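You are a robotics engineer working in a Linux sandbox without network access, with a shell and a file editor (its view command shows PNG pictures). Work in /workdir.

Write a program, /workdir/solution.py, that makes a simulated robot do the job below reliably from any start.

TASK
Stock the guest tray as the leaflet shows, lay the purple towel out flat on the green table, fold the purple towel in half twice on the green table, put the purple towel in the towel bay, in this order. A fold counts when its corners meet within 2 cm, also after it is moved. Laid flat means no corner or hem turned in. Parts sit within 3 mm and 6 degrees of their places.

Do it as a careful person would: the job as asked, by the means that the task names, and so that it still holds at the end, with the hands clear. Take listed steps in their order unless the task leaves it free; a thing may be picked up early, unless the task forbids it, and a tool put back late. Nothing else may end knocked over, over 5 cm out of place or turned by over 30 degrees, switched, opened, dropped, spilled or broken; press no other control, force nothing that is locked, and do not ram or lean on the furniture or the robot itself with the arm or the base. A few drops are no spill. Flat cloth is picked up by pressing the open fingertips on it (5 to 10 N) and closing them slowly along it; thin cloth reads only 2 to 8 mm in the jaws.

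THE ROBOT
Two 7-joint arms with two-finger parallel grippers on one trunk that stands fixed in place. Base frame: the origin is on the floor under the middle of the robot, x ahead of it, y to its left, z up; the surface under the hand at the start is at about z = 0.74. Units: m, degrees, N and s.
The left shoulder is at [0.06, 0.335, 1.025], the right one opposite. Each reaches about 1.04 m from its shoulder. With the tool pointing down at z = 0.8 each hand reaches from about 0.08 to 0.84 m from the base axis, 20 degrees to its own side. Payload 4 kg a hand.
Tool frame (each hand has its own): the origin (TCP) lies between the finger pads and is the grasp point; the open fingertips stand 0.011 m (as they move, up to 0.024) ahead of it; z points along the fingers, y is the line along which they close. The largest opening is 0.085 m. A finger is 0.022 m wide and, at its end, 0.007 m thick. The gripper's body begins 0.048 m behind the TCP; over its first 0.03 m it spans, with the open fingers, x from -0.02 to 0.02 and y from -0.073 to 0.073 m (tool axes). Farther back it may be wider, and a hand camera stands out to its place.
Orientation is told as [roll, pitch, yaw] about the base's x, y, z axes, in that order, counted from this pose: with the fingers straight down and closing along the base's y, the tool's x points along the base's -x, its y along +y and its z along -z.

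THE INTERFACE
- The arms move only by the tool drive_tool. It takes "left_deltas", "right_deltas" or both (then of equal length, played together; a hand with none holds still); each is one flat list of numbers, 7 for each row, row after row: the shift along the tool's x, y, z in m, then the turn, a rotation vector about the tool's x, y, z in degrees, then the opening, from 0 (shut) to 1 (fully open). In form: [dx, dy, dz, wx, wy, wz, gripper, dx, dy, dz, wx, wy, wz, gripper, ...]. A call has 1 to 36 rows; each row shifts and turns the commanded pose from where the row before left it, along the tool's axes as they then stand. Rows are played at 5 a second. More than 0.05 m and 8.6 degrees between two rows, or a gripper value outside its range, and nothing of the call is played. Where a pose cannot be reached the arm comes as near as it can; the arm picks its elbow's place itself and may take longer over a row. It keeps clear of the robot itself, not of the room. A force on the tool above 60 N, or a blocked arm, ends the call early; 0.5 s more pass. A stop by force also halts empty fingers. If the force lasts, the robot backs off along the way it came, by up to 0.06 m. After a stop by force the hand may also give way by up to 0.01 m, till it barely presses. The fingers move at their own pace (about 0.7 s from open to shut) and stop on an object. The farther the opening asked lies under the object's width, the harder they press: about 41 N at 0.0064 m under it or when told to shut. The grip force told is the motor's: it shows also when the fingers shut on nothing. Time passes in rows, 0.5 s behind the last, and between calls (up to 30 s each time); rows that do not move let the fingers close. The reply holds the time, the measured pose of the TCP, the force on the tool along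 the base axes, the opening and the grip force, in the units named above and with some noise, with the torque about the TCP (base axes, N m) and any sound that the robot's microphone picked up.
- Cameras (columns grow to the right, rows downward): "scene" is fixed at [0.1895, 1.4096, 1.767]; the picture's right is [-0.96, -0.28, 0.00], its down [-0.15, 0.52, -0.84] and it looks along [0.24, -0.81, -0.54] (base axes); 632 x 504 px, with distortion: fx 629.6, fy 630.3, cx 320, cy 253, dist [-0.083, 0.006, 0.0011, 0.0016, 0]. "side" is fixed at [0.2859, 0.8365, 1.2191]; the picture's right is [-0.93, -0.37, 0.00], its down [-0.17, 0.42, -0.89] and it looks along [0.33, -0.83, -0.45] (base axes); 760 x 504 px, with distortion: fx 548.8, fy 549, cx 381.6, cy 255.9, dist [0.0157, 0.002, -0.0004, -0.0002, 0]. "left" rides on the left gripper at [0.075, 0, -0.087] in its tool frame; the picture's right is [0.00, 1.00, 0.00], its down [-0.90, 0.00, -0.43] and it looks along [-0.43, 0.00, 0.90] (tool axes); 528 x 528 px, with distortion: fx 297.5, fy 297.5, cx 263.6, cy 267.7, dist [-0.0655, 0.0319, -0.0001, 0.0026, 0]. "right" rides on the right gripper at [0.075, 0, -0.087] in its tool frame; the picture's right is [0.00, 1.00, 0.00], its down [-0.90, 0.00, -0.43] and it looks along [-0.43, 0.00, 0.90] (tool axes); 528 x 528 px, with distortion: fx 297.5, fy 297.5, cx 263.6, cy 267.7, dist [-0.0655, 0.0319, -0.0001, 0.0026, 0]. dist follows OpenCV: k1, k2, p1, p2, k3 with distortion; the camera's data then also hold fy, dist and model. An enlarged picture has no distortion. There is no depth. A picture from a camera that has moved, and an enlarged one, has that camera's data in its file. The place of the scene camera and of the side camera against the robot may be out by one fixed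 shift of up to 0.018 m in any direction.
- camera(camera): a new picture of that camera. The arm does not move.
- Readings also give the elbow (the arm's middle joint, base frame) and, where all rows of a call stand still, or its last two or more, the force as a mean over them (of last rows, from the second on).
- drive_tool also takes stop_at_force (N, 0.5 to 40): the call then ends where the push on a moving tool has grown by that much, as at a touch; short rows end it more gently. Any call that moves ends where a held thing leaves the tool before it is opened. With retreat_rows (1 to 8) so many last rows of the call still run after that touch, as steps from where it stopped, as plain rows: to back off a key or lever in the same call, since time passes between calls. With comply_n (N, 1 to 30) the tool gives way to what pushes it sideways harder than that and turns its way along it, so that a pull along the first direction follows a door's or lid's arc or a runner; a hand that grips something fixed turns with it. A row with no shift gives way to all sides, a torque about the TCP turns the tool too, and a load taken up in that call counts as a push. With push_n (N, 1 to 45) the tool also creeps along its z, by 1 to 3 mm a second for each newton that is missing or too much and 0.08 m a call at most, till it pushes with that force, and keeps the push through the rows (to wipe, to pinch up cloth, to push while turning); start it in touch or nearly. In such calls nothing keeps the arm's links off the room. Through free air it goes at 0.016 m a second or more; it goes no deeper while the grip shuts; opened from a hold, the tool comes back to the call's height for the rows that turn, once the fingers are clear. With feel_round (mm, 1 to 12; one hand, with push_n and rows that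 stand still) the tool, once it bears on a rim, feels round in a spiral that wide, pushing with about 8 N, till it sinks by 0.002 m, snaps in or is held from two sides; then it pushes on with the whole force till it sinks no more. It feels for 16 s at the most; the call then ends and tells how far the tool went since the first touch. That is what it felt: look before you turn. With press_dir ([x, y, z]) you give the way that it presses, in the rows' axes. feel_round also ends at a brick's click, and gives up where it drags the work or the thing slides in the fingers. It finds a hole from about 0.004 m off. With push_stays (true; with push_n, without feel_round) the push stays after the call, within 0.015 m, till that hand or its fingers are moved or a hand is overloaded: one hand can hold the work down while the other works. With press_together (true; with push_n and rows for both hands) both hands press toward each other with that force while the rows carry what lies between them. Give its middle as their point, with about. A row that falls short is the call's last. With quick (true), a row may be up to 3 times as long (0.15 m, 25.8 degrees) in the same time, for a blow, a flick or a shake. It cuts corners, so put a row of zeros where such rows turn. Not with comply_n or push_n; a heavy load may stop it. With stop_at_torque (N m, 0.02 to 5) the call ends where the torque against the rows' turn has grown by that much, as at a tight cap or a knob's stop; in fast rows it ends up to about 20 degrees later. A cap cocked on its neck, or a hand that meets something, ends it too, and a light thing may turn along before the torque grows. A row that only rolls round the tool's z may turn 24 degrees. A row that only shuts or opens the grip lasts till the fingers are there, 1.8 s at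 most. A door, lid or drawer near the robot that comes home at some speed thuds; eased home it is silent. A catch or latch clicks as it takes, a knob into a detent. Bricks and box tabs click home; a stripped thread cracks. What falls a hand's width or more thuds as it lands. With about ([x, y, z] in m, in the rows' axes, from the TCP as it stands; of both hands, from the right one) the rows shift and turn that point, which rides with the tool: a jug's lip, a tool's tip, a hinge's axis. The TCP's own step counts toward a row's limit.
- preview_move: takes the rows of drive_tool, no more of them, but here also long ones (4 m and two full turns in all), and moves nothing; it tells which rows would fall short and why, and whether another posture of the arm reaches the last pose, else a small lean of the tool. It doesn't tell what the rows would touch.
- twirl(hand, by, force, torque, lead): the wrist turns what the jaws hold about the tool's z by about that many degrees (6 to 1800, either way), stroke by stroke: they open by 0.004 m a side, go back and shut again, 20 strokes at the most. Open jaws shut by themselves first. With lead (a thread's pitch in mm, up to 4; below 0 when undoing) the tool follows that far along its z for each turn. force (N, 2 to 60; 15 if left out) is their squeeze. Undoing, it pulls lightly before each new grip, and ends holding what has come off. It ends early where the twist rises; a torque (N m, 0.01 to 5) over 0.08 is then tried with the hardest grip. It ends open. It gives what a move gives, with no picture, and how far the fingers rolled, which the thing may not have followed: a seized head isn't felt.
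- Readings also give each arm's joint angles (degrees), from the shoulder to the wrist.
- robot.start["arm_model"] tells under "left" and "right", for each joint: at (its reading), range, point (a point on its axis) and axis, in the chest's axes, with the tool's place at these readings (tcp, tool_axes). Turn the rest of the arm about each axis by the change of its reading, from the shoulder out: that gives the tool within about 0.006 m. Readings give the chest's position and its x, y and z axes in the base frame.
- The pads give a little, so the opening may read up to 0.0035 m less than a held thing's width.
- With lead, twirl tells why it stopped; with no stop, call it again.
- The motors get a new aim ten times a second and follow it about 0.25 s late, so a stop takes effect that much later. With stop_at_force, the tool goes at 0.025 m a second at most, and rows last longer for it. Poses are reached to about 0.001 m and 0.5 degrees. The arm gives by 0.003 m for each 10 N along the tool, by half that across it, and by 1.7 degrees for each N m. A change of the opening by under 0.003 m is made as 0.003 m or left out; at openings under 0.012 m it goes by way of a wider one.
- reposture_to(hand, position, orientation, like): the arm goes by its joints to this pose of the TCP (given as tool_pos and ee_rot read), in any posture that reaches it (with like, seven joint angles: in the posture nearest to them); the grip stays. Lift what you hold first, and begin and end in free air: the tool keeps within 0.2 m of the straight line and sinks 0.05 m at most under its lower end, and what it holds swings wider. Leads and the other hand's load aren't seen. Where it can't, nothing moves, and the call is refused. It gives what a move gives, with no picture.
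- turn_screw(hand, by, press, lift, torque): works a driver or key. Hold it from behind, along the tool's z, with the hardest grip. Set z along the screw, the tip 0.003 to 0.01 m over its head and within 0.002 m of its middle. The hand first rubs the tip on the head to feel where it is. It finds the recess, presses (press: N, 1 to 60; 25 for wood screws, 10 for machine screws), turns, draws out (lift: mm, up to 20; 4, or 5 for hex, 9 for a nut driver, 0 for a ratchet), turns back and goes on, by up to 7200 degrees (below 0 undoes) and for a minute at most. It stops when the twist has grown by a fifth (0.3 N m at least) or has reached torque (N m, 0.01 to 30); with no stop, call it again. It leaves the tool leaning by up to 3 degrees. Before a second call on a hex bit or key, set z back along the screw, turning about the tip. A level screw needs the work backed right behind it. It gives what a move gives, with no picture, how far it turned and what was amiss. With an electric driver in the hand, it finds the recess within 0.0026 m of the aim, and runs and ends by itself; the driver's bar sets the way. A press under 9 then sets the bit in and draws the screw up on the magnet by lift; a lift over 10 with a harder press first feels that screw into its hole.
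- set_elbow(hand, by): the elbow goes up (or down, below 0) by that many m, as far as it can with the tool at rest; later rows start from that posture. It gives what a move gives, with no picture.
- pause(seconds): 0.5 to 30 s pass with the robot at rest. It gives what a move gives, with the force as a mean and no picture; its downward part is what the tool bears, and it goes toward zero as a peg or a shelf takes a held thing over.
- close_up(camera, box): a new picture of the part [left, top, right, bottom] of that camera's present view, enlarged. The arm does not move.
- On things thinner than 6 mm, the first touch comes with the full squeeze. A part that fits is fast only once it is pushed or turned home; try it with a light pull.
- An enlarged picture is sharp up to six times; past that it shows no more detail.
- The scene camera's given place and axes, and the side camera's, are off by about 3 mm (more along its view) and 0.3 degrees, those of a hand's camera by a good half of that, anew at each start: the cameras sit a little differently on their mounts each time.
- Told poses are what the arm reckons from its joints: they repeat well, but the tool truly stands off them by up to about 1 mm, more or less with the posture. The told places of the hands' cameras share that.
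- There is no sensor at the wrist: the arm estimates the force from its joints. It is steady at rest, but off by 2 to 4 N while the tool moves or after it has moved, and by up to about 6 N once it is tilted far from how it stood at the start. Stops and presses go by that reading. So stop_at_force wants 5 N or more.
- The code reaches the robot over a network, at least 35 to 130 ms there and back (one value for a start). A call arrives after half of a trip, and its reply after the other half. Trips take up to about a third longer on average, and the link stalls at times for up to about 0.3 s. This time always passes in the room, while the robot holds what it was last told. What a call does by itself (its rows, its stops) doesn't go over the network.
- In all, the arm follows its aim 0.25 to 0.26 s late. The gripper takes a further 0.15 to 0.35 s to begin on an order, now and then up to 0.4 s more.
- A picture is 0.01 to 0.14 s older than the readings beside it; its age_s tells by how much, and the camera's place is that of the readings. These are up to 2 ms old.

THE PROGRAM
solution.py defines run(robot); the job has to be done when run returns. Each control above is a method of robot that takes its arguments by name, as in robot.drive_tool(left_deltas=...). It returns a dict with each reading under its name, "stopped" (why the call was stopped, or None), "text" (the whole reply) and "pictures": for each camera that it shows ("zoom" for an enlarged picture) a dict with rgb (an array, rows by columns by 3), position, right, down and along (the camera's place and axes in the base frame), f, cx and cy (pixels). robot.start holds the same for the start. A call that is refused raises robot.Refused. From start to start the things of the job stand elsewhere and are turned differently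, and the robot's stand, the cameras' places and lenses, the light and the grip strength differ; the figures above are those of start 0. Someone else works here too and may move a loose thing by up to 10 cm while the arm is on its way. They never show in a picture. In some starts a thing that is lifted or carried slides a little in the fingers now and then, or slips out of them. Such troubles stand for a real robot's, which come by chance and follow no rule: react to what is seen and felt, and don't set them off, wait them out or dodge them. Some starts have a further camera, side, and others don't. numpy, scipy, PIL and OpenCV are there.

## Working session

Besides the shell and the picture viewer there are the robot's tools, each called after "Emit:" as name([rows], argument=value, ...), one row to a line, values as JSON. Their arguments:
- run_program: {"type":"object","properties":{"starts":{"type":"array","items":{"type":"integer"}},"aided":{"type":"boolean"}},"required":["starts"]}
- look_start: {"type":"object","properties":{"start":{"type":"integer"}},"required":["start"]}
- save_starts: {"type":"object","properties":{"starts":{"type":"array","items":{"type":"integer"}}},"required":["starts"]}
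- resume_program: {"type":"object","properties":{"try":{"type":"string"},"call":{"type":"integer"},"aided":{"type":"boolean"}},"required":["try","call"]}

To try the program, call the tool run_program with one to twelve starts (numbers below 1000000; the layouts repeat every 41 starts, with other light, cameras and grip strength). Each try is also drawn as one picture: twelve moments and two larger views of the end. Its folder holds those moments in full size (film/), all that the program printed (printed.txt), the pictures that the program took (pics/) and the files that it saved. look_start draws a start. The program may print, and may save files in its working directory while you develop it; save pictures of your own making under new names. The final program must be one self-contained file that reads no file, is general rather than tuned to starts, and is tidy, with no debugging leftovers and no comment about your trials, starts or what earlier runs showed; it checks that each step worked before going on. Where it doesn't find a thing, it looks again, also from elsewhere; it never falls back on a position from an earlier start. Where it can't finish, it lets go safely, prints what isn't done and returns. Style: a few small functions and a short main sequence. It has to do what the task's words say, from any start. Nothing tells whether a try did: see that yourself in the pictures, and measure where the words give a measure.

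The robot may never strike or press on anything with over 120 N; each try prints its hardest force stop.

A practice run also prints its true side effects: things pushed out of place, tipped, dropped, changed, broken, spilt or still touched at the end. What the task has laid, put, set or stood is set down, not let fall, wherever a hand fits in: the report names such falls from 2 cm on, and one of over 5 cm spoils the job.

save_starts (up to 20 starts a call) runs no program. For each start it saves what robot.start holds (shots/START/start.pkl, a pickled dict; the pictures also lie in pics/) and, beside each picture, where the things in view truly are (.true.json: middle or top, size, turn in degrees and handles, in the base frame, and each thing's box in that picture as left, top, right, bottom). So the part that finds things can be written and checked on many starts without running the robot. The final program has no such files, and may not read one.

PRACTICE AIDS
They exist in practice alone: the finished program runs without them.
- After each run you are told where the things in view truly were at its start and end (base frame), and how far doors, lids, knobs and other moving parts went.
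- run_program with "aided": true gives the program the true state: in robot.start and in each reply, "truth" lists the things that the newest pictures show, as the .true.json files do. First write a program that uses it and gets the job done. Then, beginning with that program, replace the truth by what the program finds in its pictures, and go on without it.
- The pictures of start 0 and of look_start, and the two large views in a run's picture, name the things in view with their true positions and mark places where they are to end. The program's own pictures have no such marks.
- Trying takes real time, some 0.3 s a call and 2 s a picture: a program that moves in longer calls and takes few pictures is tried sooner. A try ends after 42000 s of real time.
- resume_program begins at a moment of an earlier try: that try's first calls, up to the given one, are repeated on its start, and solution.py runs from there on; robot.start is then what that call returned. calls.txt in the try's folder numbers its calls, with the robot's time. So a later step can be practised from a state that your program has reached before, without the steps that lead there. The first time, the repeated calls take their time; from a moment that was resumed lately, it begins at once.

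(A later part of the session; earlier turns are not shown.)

```bash
cd /workdir && cut -c1-260 runs/086_start790/log.txt | head -90
```

```text
[14 15 33] update tray 0.89 [ 506.5 -522.4  740.3] yaw -50.9 tilt 0.2
[14 15 46] update board 0.76 [475.5 258.8 738.2] yaw 89.2 tilt 0.1
[14 15 51] leaflet 0.97 [840. -24. 740.] yaw -98.0 tilt 0.0
[14 15 56] update cup 0.82 [511.  312.5 746.4] yaw 3.4 tilt 0.9
[14 15 62] update lid 0.84 [421.4 314.6 747.7] yaw -1.5 tilt 0.6
[14 15 68] update toothbrush box 0.84 [596.3 272.1 747.3] yaw 88.7 tilt 0.3
[14 15 73] update toothbrush box 0.82 [597.7 332.4 747.2] yaw 90.3 tilt 0.5
[14 15 77] update soap dish 0.86 [325.2 176.8 746.3] yaw 71.7 tilt 8.4
[14 15 81] update soap 0.95 [440.3 214.4 746.1] yaw 89.1 tilt 0.6
[14 15 91] update shampoo 0.79 [325.9 321.9 754.4] yaw 83.7 tilt 90.9
[14 15 95] update body wash 0.76 [520.3 198.1 747.6] yaw -2.2 tilt 0.4
[17 35 114] TOWEL look [[637, -29], [401, 59], [353, -227], [541, -315]] [251 290 207 302] 0.06
[17 35 114]    true [[636, -29, 743], [401, 61, 744], [355, -228, 743], [541, -312, 758]] 0.63 0.783
[17 35 116] flat spot 0.0359 [456. -72. 740.] yaw 0.0 tilt 0.0
[20 43 144] TOWEL pinched [('left', 0.0044, 'G35.3', [-1.6, 1.1, 6.4], array([ 0.4428, -0.011 ,  0.7667]), np.float64(0.0432), [54.0, 45.3, 16.7, 98.1, -15.8, 34.2, 69.9]), ('right', 0.006, 'G11.6', [-3.8, 0.8, 6.5], array([ 0.3962, -0.2201,  0.7666]), np.floa
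[20 43 144]    true [[636, -29, 743], [419, 44, 743], [395, -235, 744], [541, -312, 758]] 0.58 0.781
[21 46 166] TRUTH moved thumb nut [0.343, -0.34, 0.358] -90.0 0
[21 46 166] TOWEL laid 
[21 46 166]    true [[634, 0, 743], [326, 79, 743], [348, -224, 755], [543, -297, 743]] 0.83 0.781
[22 50 179] TOWEL let go 
[22 50 179]    true [[634, 0, 743], [330, 88, 743], [314, -225, 743], [543, -297, 743]] 0.88 0.781
[25 52 183] TOWEL look [[634, 1], [332, 88], [311, -225], [542, -297]] [314 313 241 311] 0.0849
[25 52 183]    true [[634, 0, 743], [330, 88, 743], [314, -225, 743], [543, -297, 743]] 0.88 0.781
[25 52 184] flat spot 0.0359 [456. -72. 740.] yaw 0.0 tilt 0.0
[28 60 209] TOWEL pinched [('left', 0.0044, 'G35.0', [1.1, 0.5, 8.0], array([0.373 , 0.066 , 0.7669]), np.float64(0.0462), [52.8, 37.7, 15.0, 118.0, -16.7, 22.2, 68.4]), ('right', 0.0072, 'G12.3', [-3.1, -0.2, 7.3], array([ 0.3546, -0.2094,  0.7686]), np.float
[28 60 209]    true [[634, 0, 743], [375, 85, 748], [354, -228, 748], [543, -297, 743]] 0.79 0.781
[30 71 268] TOWEL laid 
[30 71 268]    true [[619, 90, 743], [347, 86, 757], [348, -230, 757], [621, -228, 743]] 0.92 0.774
[31 75 282] TOWEL let go 
[31 75 282]    true [[619, 90, 743], [304, 86, 743], [304, -229, 743], [621, -228, 743]] 1.0 0.748
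[34 77 286] TOWEL look [[621, 89], [306, 86], [303, -228], [620, -226]] [314 314 316 314] 0.0972
[34 77 286]    true [[619, 90, 743], [304, 86, 743], [304, -229, 743], [621, -228, 743]] 1.0 0.748
[36 79 290] shown 315 1.0
[38 84 312] TOWEL pinched [('left', 0.0044, 'G35.2', [0.8, -1.7, 6.8], array([0.5783, 0.0755, 0.7674]), np.float64(0.0442), [36.0, 56.6, 22.5, 71.7, -23.7, 60.4, 80.4]), ('right', 0.006, 'G13.0', [1.6, 0.1, 6.3], array([ 0.5783, -0.2116,  0.7675]), np.float64(
[38 84 312]    true [[578, 88, 749], [305, 87, 743], [305, -230, 743], [579, -226, 750]] 0.93 0.767
[39 88 331] TOWEL turned 
[39 88 331]    true [[349, 83, 764], [305, 87, 743], [305, -230, 743], [347, -229, 767]] 0.51 0.784
[40 92 343] TOWEL let go 
[40 92 343]    true [[299, 85, 756], [305, 88, 743], [304, -230, 743], [302, -230, 759]] 0.52 0.762
[46 96 351] TOWEL look [[459, 82], [299, 86], [299, -231], [456, -240]] [160 316 157 322] 0.0484
[46 96 351]    true [[299, 85, 756], [305, 88, 743], [304, -230, 743], [302, -230, 759]] 0.52 0.762
[46 96 351] AIM [[303, 86, 740], [302, -232, 740], [370, 82, 740], [373, -189, 740]] left 1
[49 102 358] shown 392 1.0
[51 107 384] TOWEL pinched [('left', 0.0075, 'G31.6', [2.2, 3.4, 7.0], array([0.3703, 0.0399, 0.7699]), np.float64(0.0463), [56.8, 39.7, 28.4, 118.2, -56.4, 32.1, 15.5])]
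[51 107 384]    true [[308, 69, 771], [326, 75, 743], [304, -230, 743], [303, -230, 759]] 0.48 0.779
[52 111 410] TOWEL turned 
[52 111 410]    true [[299, -193, 804], [322, -157, 766], [305, -232, 743], [302, -232, 757]] 0.26 0.816
[53 115 428] TOWEL let go 
[53 115 428]    true [[309, -271, 743], [308, -230, 764], [305, -232, 743], [301, -233, 753]] 0.29 0.802
[59 120 437] TOWEL look [[460, -98], [306, -74], [310, -271], [456, -234]] [155 196 151 136] 0.0263
[59 120 437]    true [[309, -271, 743], [308, -230, 764], [305, -232, 743], [301, -233, 753]] 0.29 0.802
[62 124 442] CORNERS ([-1, 1], [41, -2], [[0, 1], [-41, 2], [-39, 5], [-38, 9]], [3, 24, 3, 13], np.float64(0.754), 0)
[64 127 445] tray 0.9 [ 506.5 -522.5  739.9] yaw -50.9 tilt 0.2 moved [0, 0]
[67 130 450] TOWEL look [[460, -98], [305, -74], [310, -271], [456, -233]] [156 196 150 135] 0.0263
[67 130 450]    true [[309, -271, 743], [308, -230, 764], [305, -232, 743], [301, -233, 753]] 0.29 0.802
[67 130 450] Trouble: Trouble('the towel is not folded in half twice')
[81 148 474] update tray 0.89 [ 506.6 -522.4  739.9] yaw -50.9 tilt 0.1
[81 148 475] update board 0.75 [475.5 258.8 738. ] yaw 89.2 tilt 0.2
[81 148 475] update cup 1.0 [516.2 318.5 746.6] yaw 2.2 tilt 5.7
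[81 148 475] update lid 1.05 [421.5 314.4 748.3] yaw -3.7 tilt 1.1
[81 148 476] update toothbrush box 1.03 [596.3 272.2 747.9] yaw 88.8 tilt 0.4
[81 148 476] update toothbrush box 1.01 [597.5 332.5 747.4] yaw 89.5 tilt 0.6
[81 148 477] update soap dish 1.07 [325.4 177.4 746. ] yaw 71.6 tilt 8.6
[81 148 477] update soap 1.19 [440.3 213.8 746.6] yaw 89.0 tilt 1.9
[81 148 478] update shampoo 1.11 [325.9 321.9 753.5] yaw -85.5 tilt 90.0
[81 148 478] update body wash 0.89 [519.7 198.3 747.8] yaw -4.1 tilt 0.1
[84 156 486] tray 0.91 [ 506.8 -522.4  740. ] yaw -50.9 tilt 0.1 moved [1, 0]
[87 159 491] TOWEL look [[460, -97], [306, -73], [310, -270], [457, -234]] [155 197 150 137] 0.0263
[87 159 491]    true [[309, -271, 743], [308, -230, 764], [305, -232, 743], [301, -233, 753]] 0.29 0.802
[87 159 491] Trouble: Trouble('the towel is not folded in half twice')
[89 164 496] end
```

```bash
cd /workdir && cut -c1-260 runs/086_start809/log.txt | head -70
```

```text
[14 16 57] update tray 0.9 [ 640.3 -502.7  739.6] yaw -55.5 tilt 0.2
[14 16 72] update board 0.74 [560.1 288.6 739.3] yaw 85.8 tilt 0.1
[14 16 76] leaflet 0.96 [952. -56. 740.] yaw -104.0 tilt 0.0
[14 16 79] update cup 0.82 [605.6 345.4 747. ] yaw 6.7 tilt 6.3
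[14 16 81] update lid 0.82 [509.7 347.4 749.6] yaw -4.6 tilt 0.7
[14 16 84] update toothbrush box 0.81 [680.6 294.2 747.6] yaw 85.2 tilt 0.2
[14 16 86] update toothbrush box 0.84 [686.4 355.4 745. ] yaw 85.8 tilt 0.3
[14 16 88] update soap dish 0.86 [416.6 263.6 747.5] yaw 70.7 tilt 2.0
[14 16 90] update soap 0.94 [522.9 246.5 747.5] yaw 85.8 tilt 1.4
[14 16 94] update shampoo 0.71 [428.  355.1 748.2] yaw -1.1 tilt 0.5
[14 16 96] update body wash 0.78 [447.4 397.4 757.3] yaw -23.0 tilt 91.4
[17 41 119] TOWEL look [[700, 68], [454, 122], [451, -165], [644, -232]] [251 286 204 305] 0.0598
[17 41 119]    true [[700, 69, 743], [455, 125, 744], [450, -167, 743], [646, -225, 758]] 0.62 0.783
[17 41 119] flat spot 0.034 [552. -56. 740.] yaw 0.0 tilt 0.0
[20 48 150] TOWEL pinched [('left', 0.0063, 'G15.3', [-2.0, 0.8, 7.5], array([0.5055, 0.0598, 0.7678]), np.float64(0.0428), [38.3, 45.4, 9.1, 96.0, -7.2, 34.6, 64.0]), ('right', 0.006, 'G13.2', [-4.4, -0.3, 7.4], array([ 0.4932, -0.1508,  0.7663]), np.float64(
[20 48 150]    true [[700, 69, 743], [480, 114, 743], [493, -168, 744], [646, -225, 758]] 0.57 0.783
[21 51 167] TOWEL laid 
[21 51 167]    true [[700, 69, 743], [404, 72, 743], [443, -208, 755], [647, -225, 758]] 0.75 0.781
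[22 55 179] TOWEL let go 
[22 55 179]    true [[700, 69, 743], [400, 96, 743], [414, -212, 743], [647, -225, 758]] 0.81 0.781
[25 57 183] TOWEL look [[700, 67], [399, 96], [414, -211], [652, -230]] [302 307 238 301] 0.0785
[25 57 183]    true [[700, 69, 743], [400, 96, 743], [414, -212, 743], [647, -225, 758]] 0.81 0.781
[25 57 183] flat spot 0.034 [552. -56. 740.] yaw 0.0 tilt 0.0
[28 65 208] TOWEL pinched [('left', 0.0069, 'G13.0', [-1.2, -2.1, 6.1], array([0.4451, 0.0795, 0.7683]), np.float64(0.0458), [41.2, 40.6, 9.1, 108.1, -6.3, 27.8, 58.3]), ('right', 0.0039, 'G49.2', [-3.8, 1.9, 6.7], array([ 0.4563, -0.191 ,  0.7667]), np.float6
[28 65 208]    true [[700, 69, 743], [444, 97, 747], [457, -209, 749], [647, -225, 758]] 0.74 0.781
[30 76 266] TOWEL laid 
[30 76 266]    true [[717, 104, 743], [443, 100, 754], [443, -212, 758], [714, -212, 744]] 0.9 0.774
[31 80 279] TOWEL let go 
[31 80 279]    true [[717, 104, 743], [401, 99, 743], [399, -212, 743], [714, -212, 744]] 0.99 0.748
[34 82 283] TOWEL look [[716, 102], [401, 98], [398, -211], [714, -213]] [315 309 315 315] 0.0975
[34 82 283]    true [[717, 104, 743], [401, 99, 743], [399, -212, 743], [714, -212, 744]] 0.99 0.748
[36 84 287] shown 314 1.0
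[38 89 307] TOWEL pinched [('left', 0.0045, 'G48.3', [3.1, -1.6, 6.8], array([0.6741, 0.0881, 0.7687]), np.float64(0.0446), [23.6, 67.3, 9.6, 43.4, -11.0, 74.2, 74.3]), ('right', 0.0057, 'G9.4', [2.5, 0.0, 5.8], array([ 0.6735, -0.1986,  0.7673]), np.float64(0
[38 89 307]    true [[674, 105, 745], [404, 101, 743], [399, -213, 743], [673, -209, 749]] 0.93 0.766
[39 93 326] TOWEL turned 
[39 93 326]    true [[446, 98, 760], [404, 101, 743], [399, -213, 743], [441, -207, 765]] 0.51 0.782
[40 97 337] TOWEL let go 
[40 97 337]    true [[400, 102, 761], [404, 101, 743], [399, -214, 743], [397, -207, 758]] 0.52 0.762
[46 101 345] TOWEL look [[555, 99], [397, 104], [394, -209], [552, -225]] [158 313 158 324] 0.0485
[46 101 345]    true [[400, 102, 761], [404, 101, 743], [399, -214, 743], [397, -207, 758]] 0.52 0.762
[46 101 345] AIM [[399, 101, 740], [397, -213, 740], [466, 99, 740], [469, -172, 740]] left 1
[49 107 352] shown 392 1.0
[51 112 379] TOWEL pinched [('left', 0.0072, 'G32.1', [1.5, 0.2, 7.3], array([0.4672, 0.0567, 0.7699]), np.float64(0.0467), [40.4, 43.5, 19.0, 103.8, -39.8, 36.2, 6.4])]
[51 112 379]    true [[411, 91, 775], [431, 95, 743], [399, -213, 743], [397, -207, 758]] 0.48 0.778
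[52 116 406] TOWEL turned 
[52 116 406]    true [[398, -188, 805], [421, -139, 766], [399, -214, 743], [397, -207, 758]] 0.25 0.805
[53 120 423] TOWEL let go 
[53 120 423]    true [[389, -186, 780], [405, -156, 782], [399, -213, 743], [396, -207, 756]] 0.26 0.803
[59 125 431] TOWEL look [[553, -79], [396, -57], [401, -211], [551, -222]] [158 154 150 142] 0.0229
[59 125 431]    true [[389, -186, 780], [405, -156, 782], [399, -213, 743], [396, -207, 756]] 0.26 0.803
[62 129 436] CORNERS ([30, -13], [26, 17], [[-25, 12], [-55, -4], [2, 2], [-4, 5]], [40, 42, 3, 16], np.float64(0.754), 0)
[62 129 436] TUCK {'face': 0.011, 'hold': 0.04, 'rest': 0.011, 'layers': 5}
[62 129 436]    ease 1 [-375, 37, 8]
[65 138 467]    pressed [0.1, -1.6, 6.1] 0.0146
[66 141 482] TOWEL let go 
[66 141 482]    true [[395, -235, 743], [400, -201, 759], [397, -199, 743], [393, -194, 753]] 0.29 0.806
[68 145 489] CORNERS ([37, 3], [-3, -2], [[24, 6], [-11, 1], [-12, 4], [-17, 8]], [3, 19, 3, 13], np.float64(0.754), 0)
[68 145 489] TUCK {'face': 0.007, 'hold': 0.035, 'rest': 0.007, 'layers': 4}
[68 145 489]    ease 1 [-358, 23, 8]
[71 154 519]    pressed [-0.6, -0.9, 7.3] 0.011
[72 157 533] TOWEL let go 
[72 157 533]    true [[398, -238, 743], [398, -201, 760], [396, -198, 743], [391, -194, 752]] 0.29 0.799
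[74 161 538] CORNERS ([36, -1], [-2, -2], [[27, 3], [-10, 3], [-13, 5], [-17, 10]], [3, 20, 3, 12], np.float64(0.754), 0)
[74 161 538] TUCK {'face': 0.011, 'hold': 0.04, 'rest': 0.011, 'layers': 5}
[74 161 538]    ease 1 [-356, 24, 8]
[77 170 567]    pressed [0.8, -1.1, 6.0] 0.0085
[78 173 582] TOWEL let go 
[78 173 582]    true [[398, -239, 743], [396, -199, 759], [392, -198, 743], [389, -194, 751]] 0.29 0.799
[80 178 588] tray 0.91 [ 640.5 -502.4  740.3] yaw -55.6 tilt 0.2 moved [2, 3]
[83 181 593] TOWEL look [[558, -79], [403, -45], [401, -237], [545, -219]] [158 192 144 140] 0.0258
```

```bash
cd /workdir && cat dev/tx.py; cat src/y_var.py src/y_dev.py; cat dev/mkvar.py; ls runs | cut -d_ -f1 | uniq -c | tail -25
```

```text
# towel experiments, one line a try. Offsets in mm (toward near edge, toward open end) from corner C
import sys,re,glob,numpy as np
def events(d):
    T=open(d+'/log.txt').read(); L=T.split('\n'); ev=[]
    for a,b in zip(L,L[1:]):
        m=re.search(r'\[(\d+) .*TOWEL (\w+)',a)
        if m and 'true' in b: ev.append((m.group(2),np.array(eval(re.search(r'true (\[\[.*\]\])',b).group(1)),float),a,int(m.group(1))))
    return T,ev
def rel(q,o,ref=None): return (q[:,:2]-(q[2,:2] if ref is None else ref))@np.array([[o[1],-o[0]],o]).T
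def worst(q):
    D=np.linalg.norm(q[:,None]-q[None],axis=-1); return max(D[0,1],D[2,3],D[0,3],D[1,2]),D.max()
s=lambda q,k=(0,1,3):' '.join('%3d,%3d'%tuple(np.round(q[i])) for i in k)
def one(d):
    T,ev=events(d); r=dict(name=d.split('/')[-1].replace('_start','_'),var=(re.findall(r'VAR (.*)',T) or [''])[0].replace("'",'').replace(': ','=').replace('0.0','.0'),draws=sum(e[0]=='laid' for e in ev),trouble=len(re.findall('Trouble:',T)))
    m=re.findall(r'AIM (\[\[.*\]\]) (\w)\w* (\S+)',T); t=[i for i,e in enumerate(ev) if e[0]=='turned']
    if m and len(t)>1:
        p=np.array(eval(m[-1][0]),float)[:,:2]; o=(p[1]-p[0])/np.linalg.norm(p[1]-p[0]); i=t[-1]; c0=ev[i-2][1]
        r.update(hand=m[-1][1]+m[-1][2],strip=np.vstack([rel(c0,o,c0[1,:2])[:1],rel(c0,o)[3:]]),w=re.findall(r"', ([0-9.]+)",ev[i-1][2])[0])
        mid=(p[2]+p[3]+o*45)/2; r['aim']=rel(np.array([c0[1,:2]-2*o*((c0[1,:2]-mid)@o)+(p[3]-p[2])-o*((p[3]-p[2])@o)]),o,c0[2,:2])[0]
        r['fold']=rel(ev[i+1][1],o); r['z']=ev[i+1][1][:,2]-740
    m=re.findall(r'outward \[(.*)\]',T); st=[e for e in ev if e[0]=='stowed']
    if m and st: r['bay']=rel(st[-1][1],np.array(list(map(float,m[-1].split())))[:2]); r['zb']=st[-1][1][:,2]-745
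    return r
def load(runs): return [one(d) for run in runs for d in sorted(glob.glob(f'/workdir/runs/{run}_start*'))]
if __name__=='__main__':
    for r in load(sys.argv[1:]):
        print(r['name'].ljust(7),'d%d T%d'%(r['draws'],r['trouble']),end=' ')
        if 'fold' in r: print(r['hand'].ljust(3),'AB,DC',s(r['strip'],(0,1)),'| aim',s([r['aim']],(0,)),'| ABD',s(r['fold']),'zB%3d'%r['z'][1],'[%2d %2d]'%worst(r['fold']),end=' ')
        if 'bay' in r: print('| bay',s(r['bay']),'zB%3d'%r['zb'][1],'[%2d %2d]'%worst(r['bay']),end=' ')
        print(r['var'])
DEV.update({'only': ('towel',), 'film': (), 'slips': 0, 'flip': False, 'faults': 0, 'goon': False, 'attempts': 2})  #dev
VAR = {}  #dev
def choose(scene):  #dev
    per, keys = {}, {}  #dev
    here = [*scene.arms.latest['left_tool_pos'], *scene.arms.latest['right_tool_pos']]  #dev
    if per: s = min(keys, key=lambda s: distance(keys[s], here)); VAR.update(per[s]); note('VAR', per[s])  #dev
import time, pickle, traceback  #dev
DEV = {'n': 0, 't0': time.time(), 'scene': None, 'last': {}}  #dev
def show(T):  #dev
    return '%s yaw %.1f tilt %.1f' % (np.round(T[:3, 3] * 1000, 1), heading(T[:3, 0]), angle_between(T[:3, 2], Z))  #dev
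def note(*a):  #dev
    s = DEV['scene']  #dev
    if s: print('[%d %.0f %.0f]' % (DEV['n'], s.arms.latest['clock'], time.time() - DEV['t0']), *a, file=open('log.txt', 'a'), flush=True)  #dev
def watch(scene):  #dev
    DEV['rng'] = np.random.default_rng(int(abs(sum(scene.arms.latest['left_tool_pos'])) * 1e4)); DEV['scene'] = scene; call = scene.arms.call  #dev
    choose(scene)  #dev
    def spy(control, **k):  #dev
        DEV['n'] += 1; r = call(control, **k)  #dev
        if control == 'camera': DEV['shot'] = r['pictures'][k['camera']]  #dev
        for t in r.get('truth') or []:  #dev
            if 'centre' in t:  #dev
                old = DEV['last'].setdefault(t['name'], []); held = [h.load.name for h in scene.arms.hands if h.load]  #dev
                if old and min(distance(o, t['centre']) for o in old) > 0.01 and not held and DEV['n'] > 3 and 'towel' not in t['name']: note('TRUTH moved', t['name'], t['centre'], t.get('yaw'), t.get('tilt'))  #dev
                old.append(t['centre'])  #dev
                if 'lid' in t['name'] and t.get('tilt', 0) > 100: DEV['flipped'] = True  #dev
        DEV['truth'] = r.get('truth') or DEV.get('truth'); DEV['all'] = (DEV.get('all', []) + [(DEV['n'], r.get('truth'))] * (control == 'camera'))[-6:]  #dev
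        return r  #dev
    scene.arms.call = spy  #dev
def truly(scene, part, frame):  #dev
    m = place(frame, part.shape.middle); ts = [t for t in DEV.get('truth') or [] if 'centre' in t and 'size' in t and abs(t['size'][0] - part.shape.size[0]) < 0.0016 and abs(t['size'][2] - part.shape.size[2]) < 0.002]  #dev
    if not ts: return ''  #dev
    t = min(ts, key=lambda t: distance(m, t['centre'])); return 'TRUE err %s yaw %s tilt %s z %s' % (np.round((m - t['centre']) * 1000, 1), t['yaw'], t['tilt'], t['centre'][2])  #dev
def keep(view, name, items):  #dev
    s = DEV['scene']  #dev
    pickle.dump(dict(truth=DEV.get('truth'), widths={h.name: h.reading('width') for h in s.arms.hands}, rgb=np.uint8(np.clip(view.rgb * 200, 0, 255)), position=view.position, matrix=view.matrix, free=np.packbits(view.free), items=[([k for k, v in globals().items() if v is a][0], b) for a, b in items], held={h.name: h.held for h in s.arms.hands}, tools={h.name: h.measured() for h in s.arms.hands}), open('v%03d_%s.pkl' % (DEV['n'], name.replace(' ', '')), 'wb'))  #dev
def rel(F, E, axes):  #dev
    return '%s r%s' % (np.round((F[:3, 3] - E[:3, 3]) @ axes * 1000, 1), np.round(rotvec(F[:3, :3] @ E[:3, :3].T) @ axes, 1))  #dev
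def dump(scene):  #dev
    pickle.dump(dict(all=DEV.get('all'), latest={k: v for k, v in scene.arms.latest.items() if k != 'pictures'}, things=[(t.name, t.frame, t.lost, getattr(t, 'seated', None)) for t in [scene.tray, scene.board, scene.leaflet, *scene.parts]], holders=[t.frame for t in scene.holders], maps=[np.packbits(m > 0) for m in (scene.table, scene.bare, scene.towel)], mounts={h.name: m for h, m in scene.mounts.items()}, balances={h.name: m for h, m in scene.balances.items()}), open('s%03d.pkl' % DEV['n'], 'wb'))  #dev
def tnote(tag, what=None, views=None):  #dev
    s = DEV['scene']  #dev
    if not s: return  #dev
    if DEV['film'] and not views and (DEV['film'] is True or tag in DEV['film']):  #dev
        p = s.arms.robot.start['pictures']; cam = 'side' if 'side' in p else 'scene'; p = p[cam]  #dev
        low = min(s.arms.hands, key=lambda h: h.aim[2, 3]).aim[:3, 3]; c = np.array([p['right'], p['down'], p['along']]) @ (low - (0, 0, 0.04) - p['position'])  #dev
        u, v, h = p['f'] * c[0] / c[2] + p['cx'], p['f'] * c[1] / c[2] + p['cy'], p['f'] * 0.15 / c[2]; H, W = p['rgb'].shape[:2]  #dev
        with suppress(Trouble): cv2.imwrite('t%03d_%s.jpg' % (DEV['n'], tag.replace(' ', '')), cv2.resize(s.arms.call('close_up', camera=cam, box=[int(max(0, u - 1.3 * h)), int(max(0, v - h)), int(min(W, u + 1.3 * h)), int(min(H, v + h))])['pictures']['zoom']['rgb'][..., 2::-1], (416, 320), interpolation=cv2.INTER_AREA))  #dev
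    if not views and tag in DEV.get('own', ()):  #dev
        h = min(s.arms.hands, key=lambda h: h.aim[2, 3]); cv2.imwrite('t%03d_%s.jpg' % (DEV['n'], tag.replace(' ', '')), s.arms.call('camera', camera=h.name)['pictures'][h.name]['rgb'][:440, :, 2::-1])  #dev
    t = [t for t in DEV.get('truth') or [] if t['name'] == 'purple towel' and 'own_corners' in t]  #dev
    note('TOWEL', tag, *([np.int32(np.round(what.corners[:, :2] * 1000)).tolist(), np.int32(what.lengths * 1000), round(what.area, 4)] if views else [what or '']))  #dev
    if t: note('   true', np.int32(np.round(np.array(t[0]['own_corners']) * 1000)).tolist(), t[0]['lies_open'], t[0]['top_z'])  #dev
    if views: pickle.dump(dict(true=t and t[0]['own_corners'], towel=GRID[s.towel].mean(0), views=[(np.uint8(np.clip(v.rgb * 200, 0, 255)), v.position, v.matrix, np.packbits(v.free)) for v in views]), open('w%03d.pkl' % DEV['n'], 'wb'))  #dev
    if views:  #dev
        c = what.middle; g = c + np.arange(0.2, -0.2, -0.001)[:, None, None] * X + np.arange(0.2, -0.2, -0.001)[:, None] * Y + 0.01 * Z  #dev
        im = np.uint8(np.clip(overhead(views, [v.rgb * v.free[..., None] for v in views], g[..., None, :].repeat(1, 2)[:, :, 0]) if 0 else sum(sample(v.rgb * v.free[..., None], v.project(g)) for v in views) / np.maximum(sum(v.sees(g) * 1.0 for v in views), 1)[..., None], 0, 1) * 255).copy()  #dev
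        px = lambda q: (int(200 - (q[1] - c[1]) * 1000), int(200 - (q[0] - c[0]) * 1000))  #dev
        for q in what.corners: cv2.circle(im, px(q), 3, (255, 255, 0), 1)  #dev
        for q in (t[0]['own_corners'] if t else []): cv2.circle(im, px(q), 2, (255, 0, 0), -1)  #dev
        cv2.imwrite('t%03d_%s.jpg' % (DEV['n'], tag), im[..., ::-1])  #dev
def fault(part):  #dev
    if part.shape in (DISH, LID) and DEV['rng'].random() < DEV['faults'] and not DEV.get(part.name): DEV[part.name] = 1; note('INJECT fault', part.name); return True  #dev
def inject(arms, options):  #dev
    for hand in arms.hands:  #dev
        if DEV.get('fresh') and isinstance(hand.load, Part) and hand.rows:  #dev
            DEV['fresh'] = False; k = int(DEV['rng'].integers(5, 15)); n = DEV.setdefault('slips ' + hand.load.name, [0])  #dev
            if DEV.get('flip') and hand.load.shape is LID and n[0] < 4 and not DEV.get('flipped') and len(hand.rows) > k + 1 and DEV['rng'].random() < 0.7:  #dev
                n[0] += 1; k = int(DEV['rng'].integers(4, len(hand.rows) - 1)); g = hand.rows[k][6]; rows = hand.rows[:k] + [[0, 0, -0.02, 0, 0, 0, g]] * 2 + [[0, 0, 0, 0, 8.5, 0, g]] * 9 + [[0, 0, 0, 0, 0, 0, 0.9]] * 4 + [[0, 0, 0, 0, -8.5, 0, 0.9]] * 9; hand.opening = 0.9 * JAWS  #dev
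                for i in range(0, len(rows), 36): arms.call('drive_tool', **{hand.name + '_deltas': [float(v) for r in rows[i:i + 36] for v in r]})  #dev
                hand.resume(); note('INJECT flip', hand.name, 'row', k, show(hand.aim @ hand.held)); raise Trouble('injected slip')  #dev
            if DEV['rng'].random() < DEV['slips'] and len(hand.rows) > k + 1 and n[0] < 2:  #dev
                n[0] += 1; rows = hand.rows[:k] + [r[:6] + [min(1, r[6] + 0.15)] for r in hand.rows[k:k + 2]]; hand.opening = rows[-1][6] * JAWS  #dev
                arms.call('drive_tool', **{hand.name + '_deltas': [float(v) for r in rows for v in r]}); hand.resume()  #dev
                note('INJECT slip', hand.load.name, 'row', k, show(hand.aim @ hand.held)); raise Trouble('injected slip')  #dev
def mm(a): return np.int32(np.round(np.array(a) * 1000)).tolist()  #dev
# mkvar.py 'DEV args' 'base dict' start:'dict args' ...  -> src/y_var.py, then builds
import sys,pickle,os
def mk(dev,base,per):
    keys={s:[round(float(v),4) for v in (lambda d:[*d['left_tool_pos'],*d['right_tool_pos']])(pickle.load(open(f'/workdir/shots/{s}/start.pkl','rb')))] for s in per}
    open('/workdir/src/y_var.py','w').write(f'''DEV.update({dev!r})  #dev
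VAR = {base!r}  #dev
def choose(scene):  #dev
    per, keys = {per!r}, {keys!r}  #dev
    here = [*scene.arms.latest['left_tool_pos'], *scene.arms.latest['right_tool_pos']]  #dev
    if per: s = min(keys, key=lambda s: distance(keys[s], here)); VAR.update(per[s]); note('VAR', per[s])  #dev
''')
    os.system('/workdir/build.sh')
TOWEL=dict(only=('towel',), film=(), slips=0, flip=False, faults=0, goon=False, attempts=2)
BASE=dict(inset=0.06,more=0.007,back=0.001,height=0.02,tilt=0,offset=0.01,bite=0.078,shut=0,open=0.06,lead=0.002,skews=(0.018,-0.003))
      1 062
      7 063
      7 064
      1 065
      1 066
      7 067
      1 068
      7 069
     12 070
      7 071
     12 072
      1 073
      1 074
      1 075
     12 076
     12 077
      1 078
      1 079
     12 080
     12 081
      1 082
      8 083
     12 084
     12 085
     10 086
```

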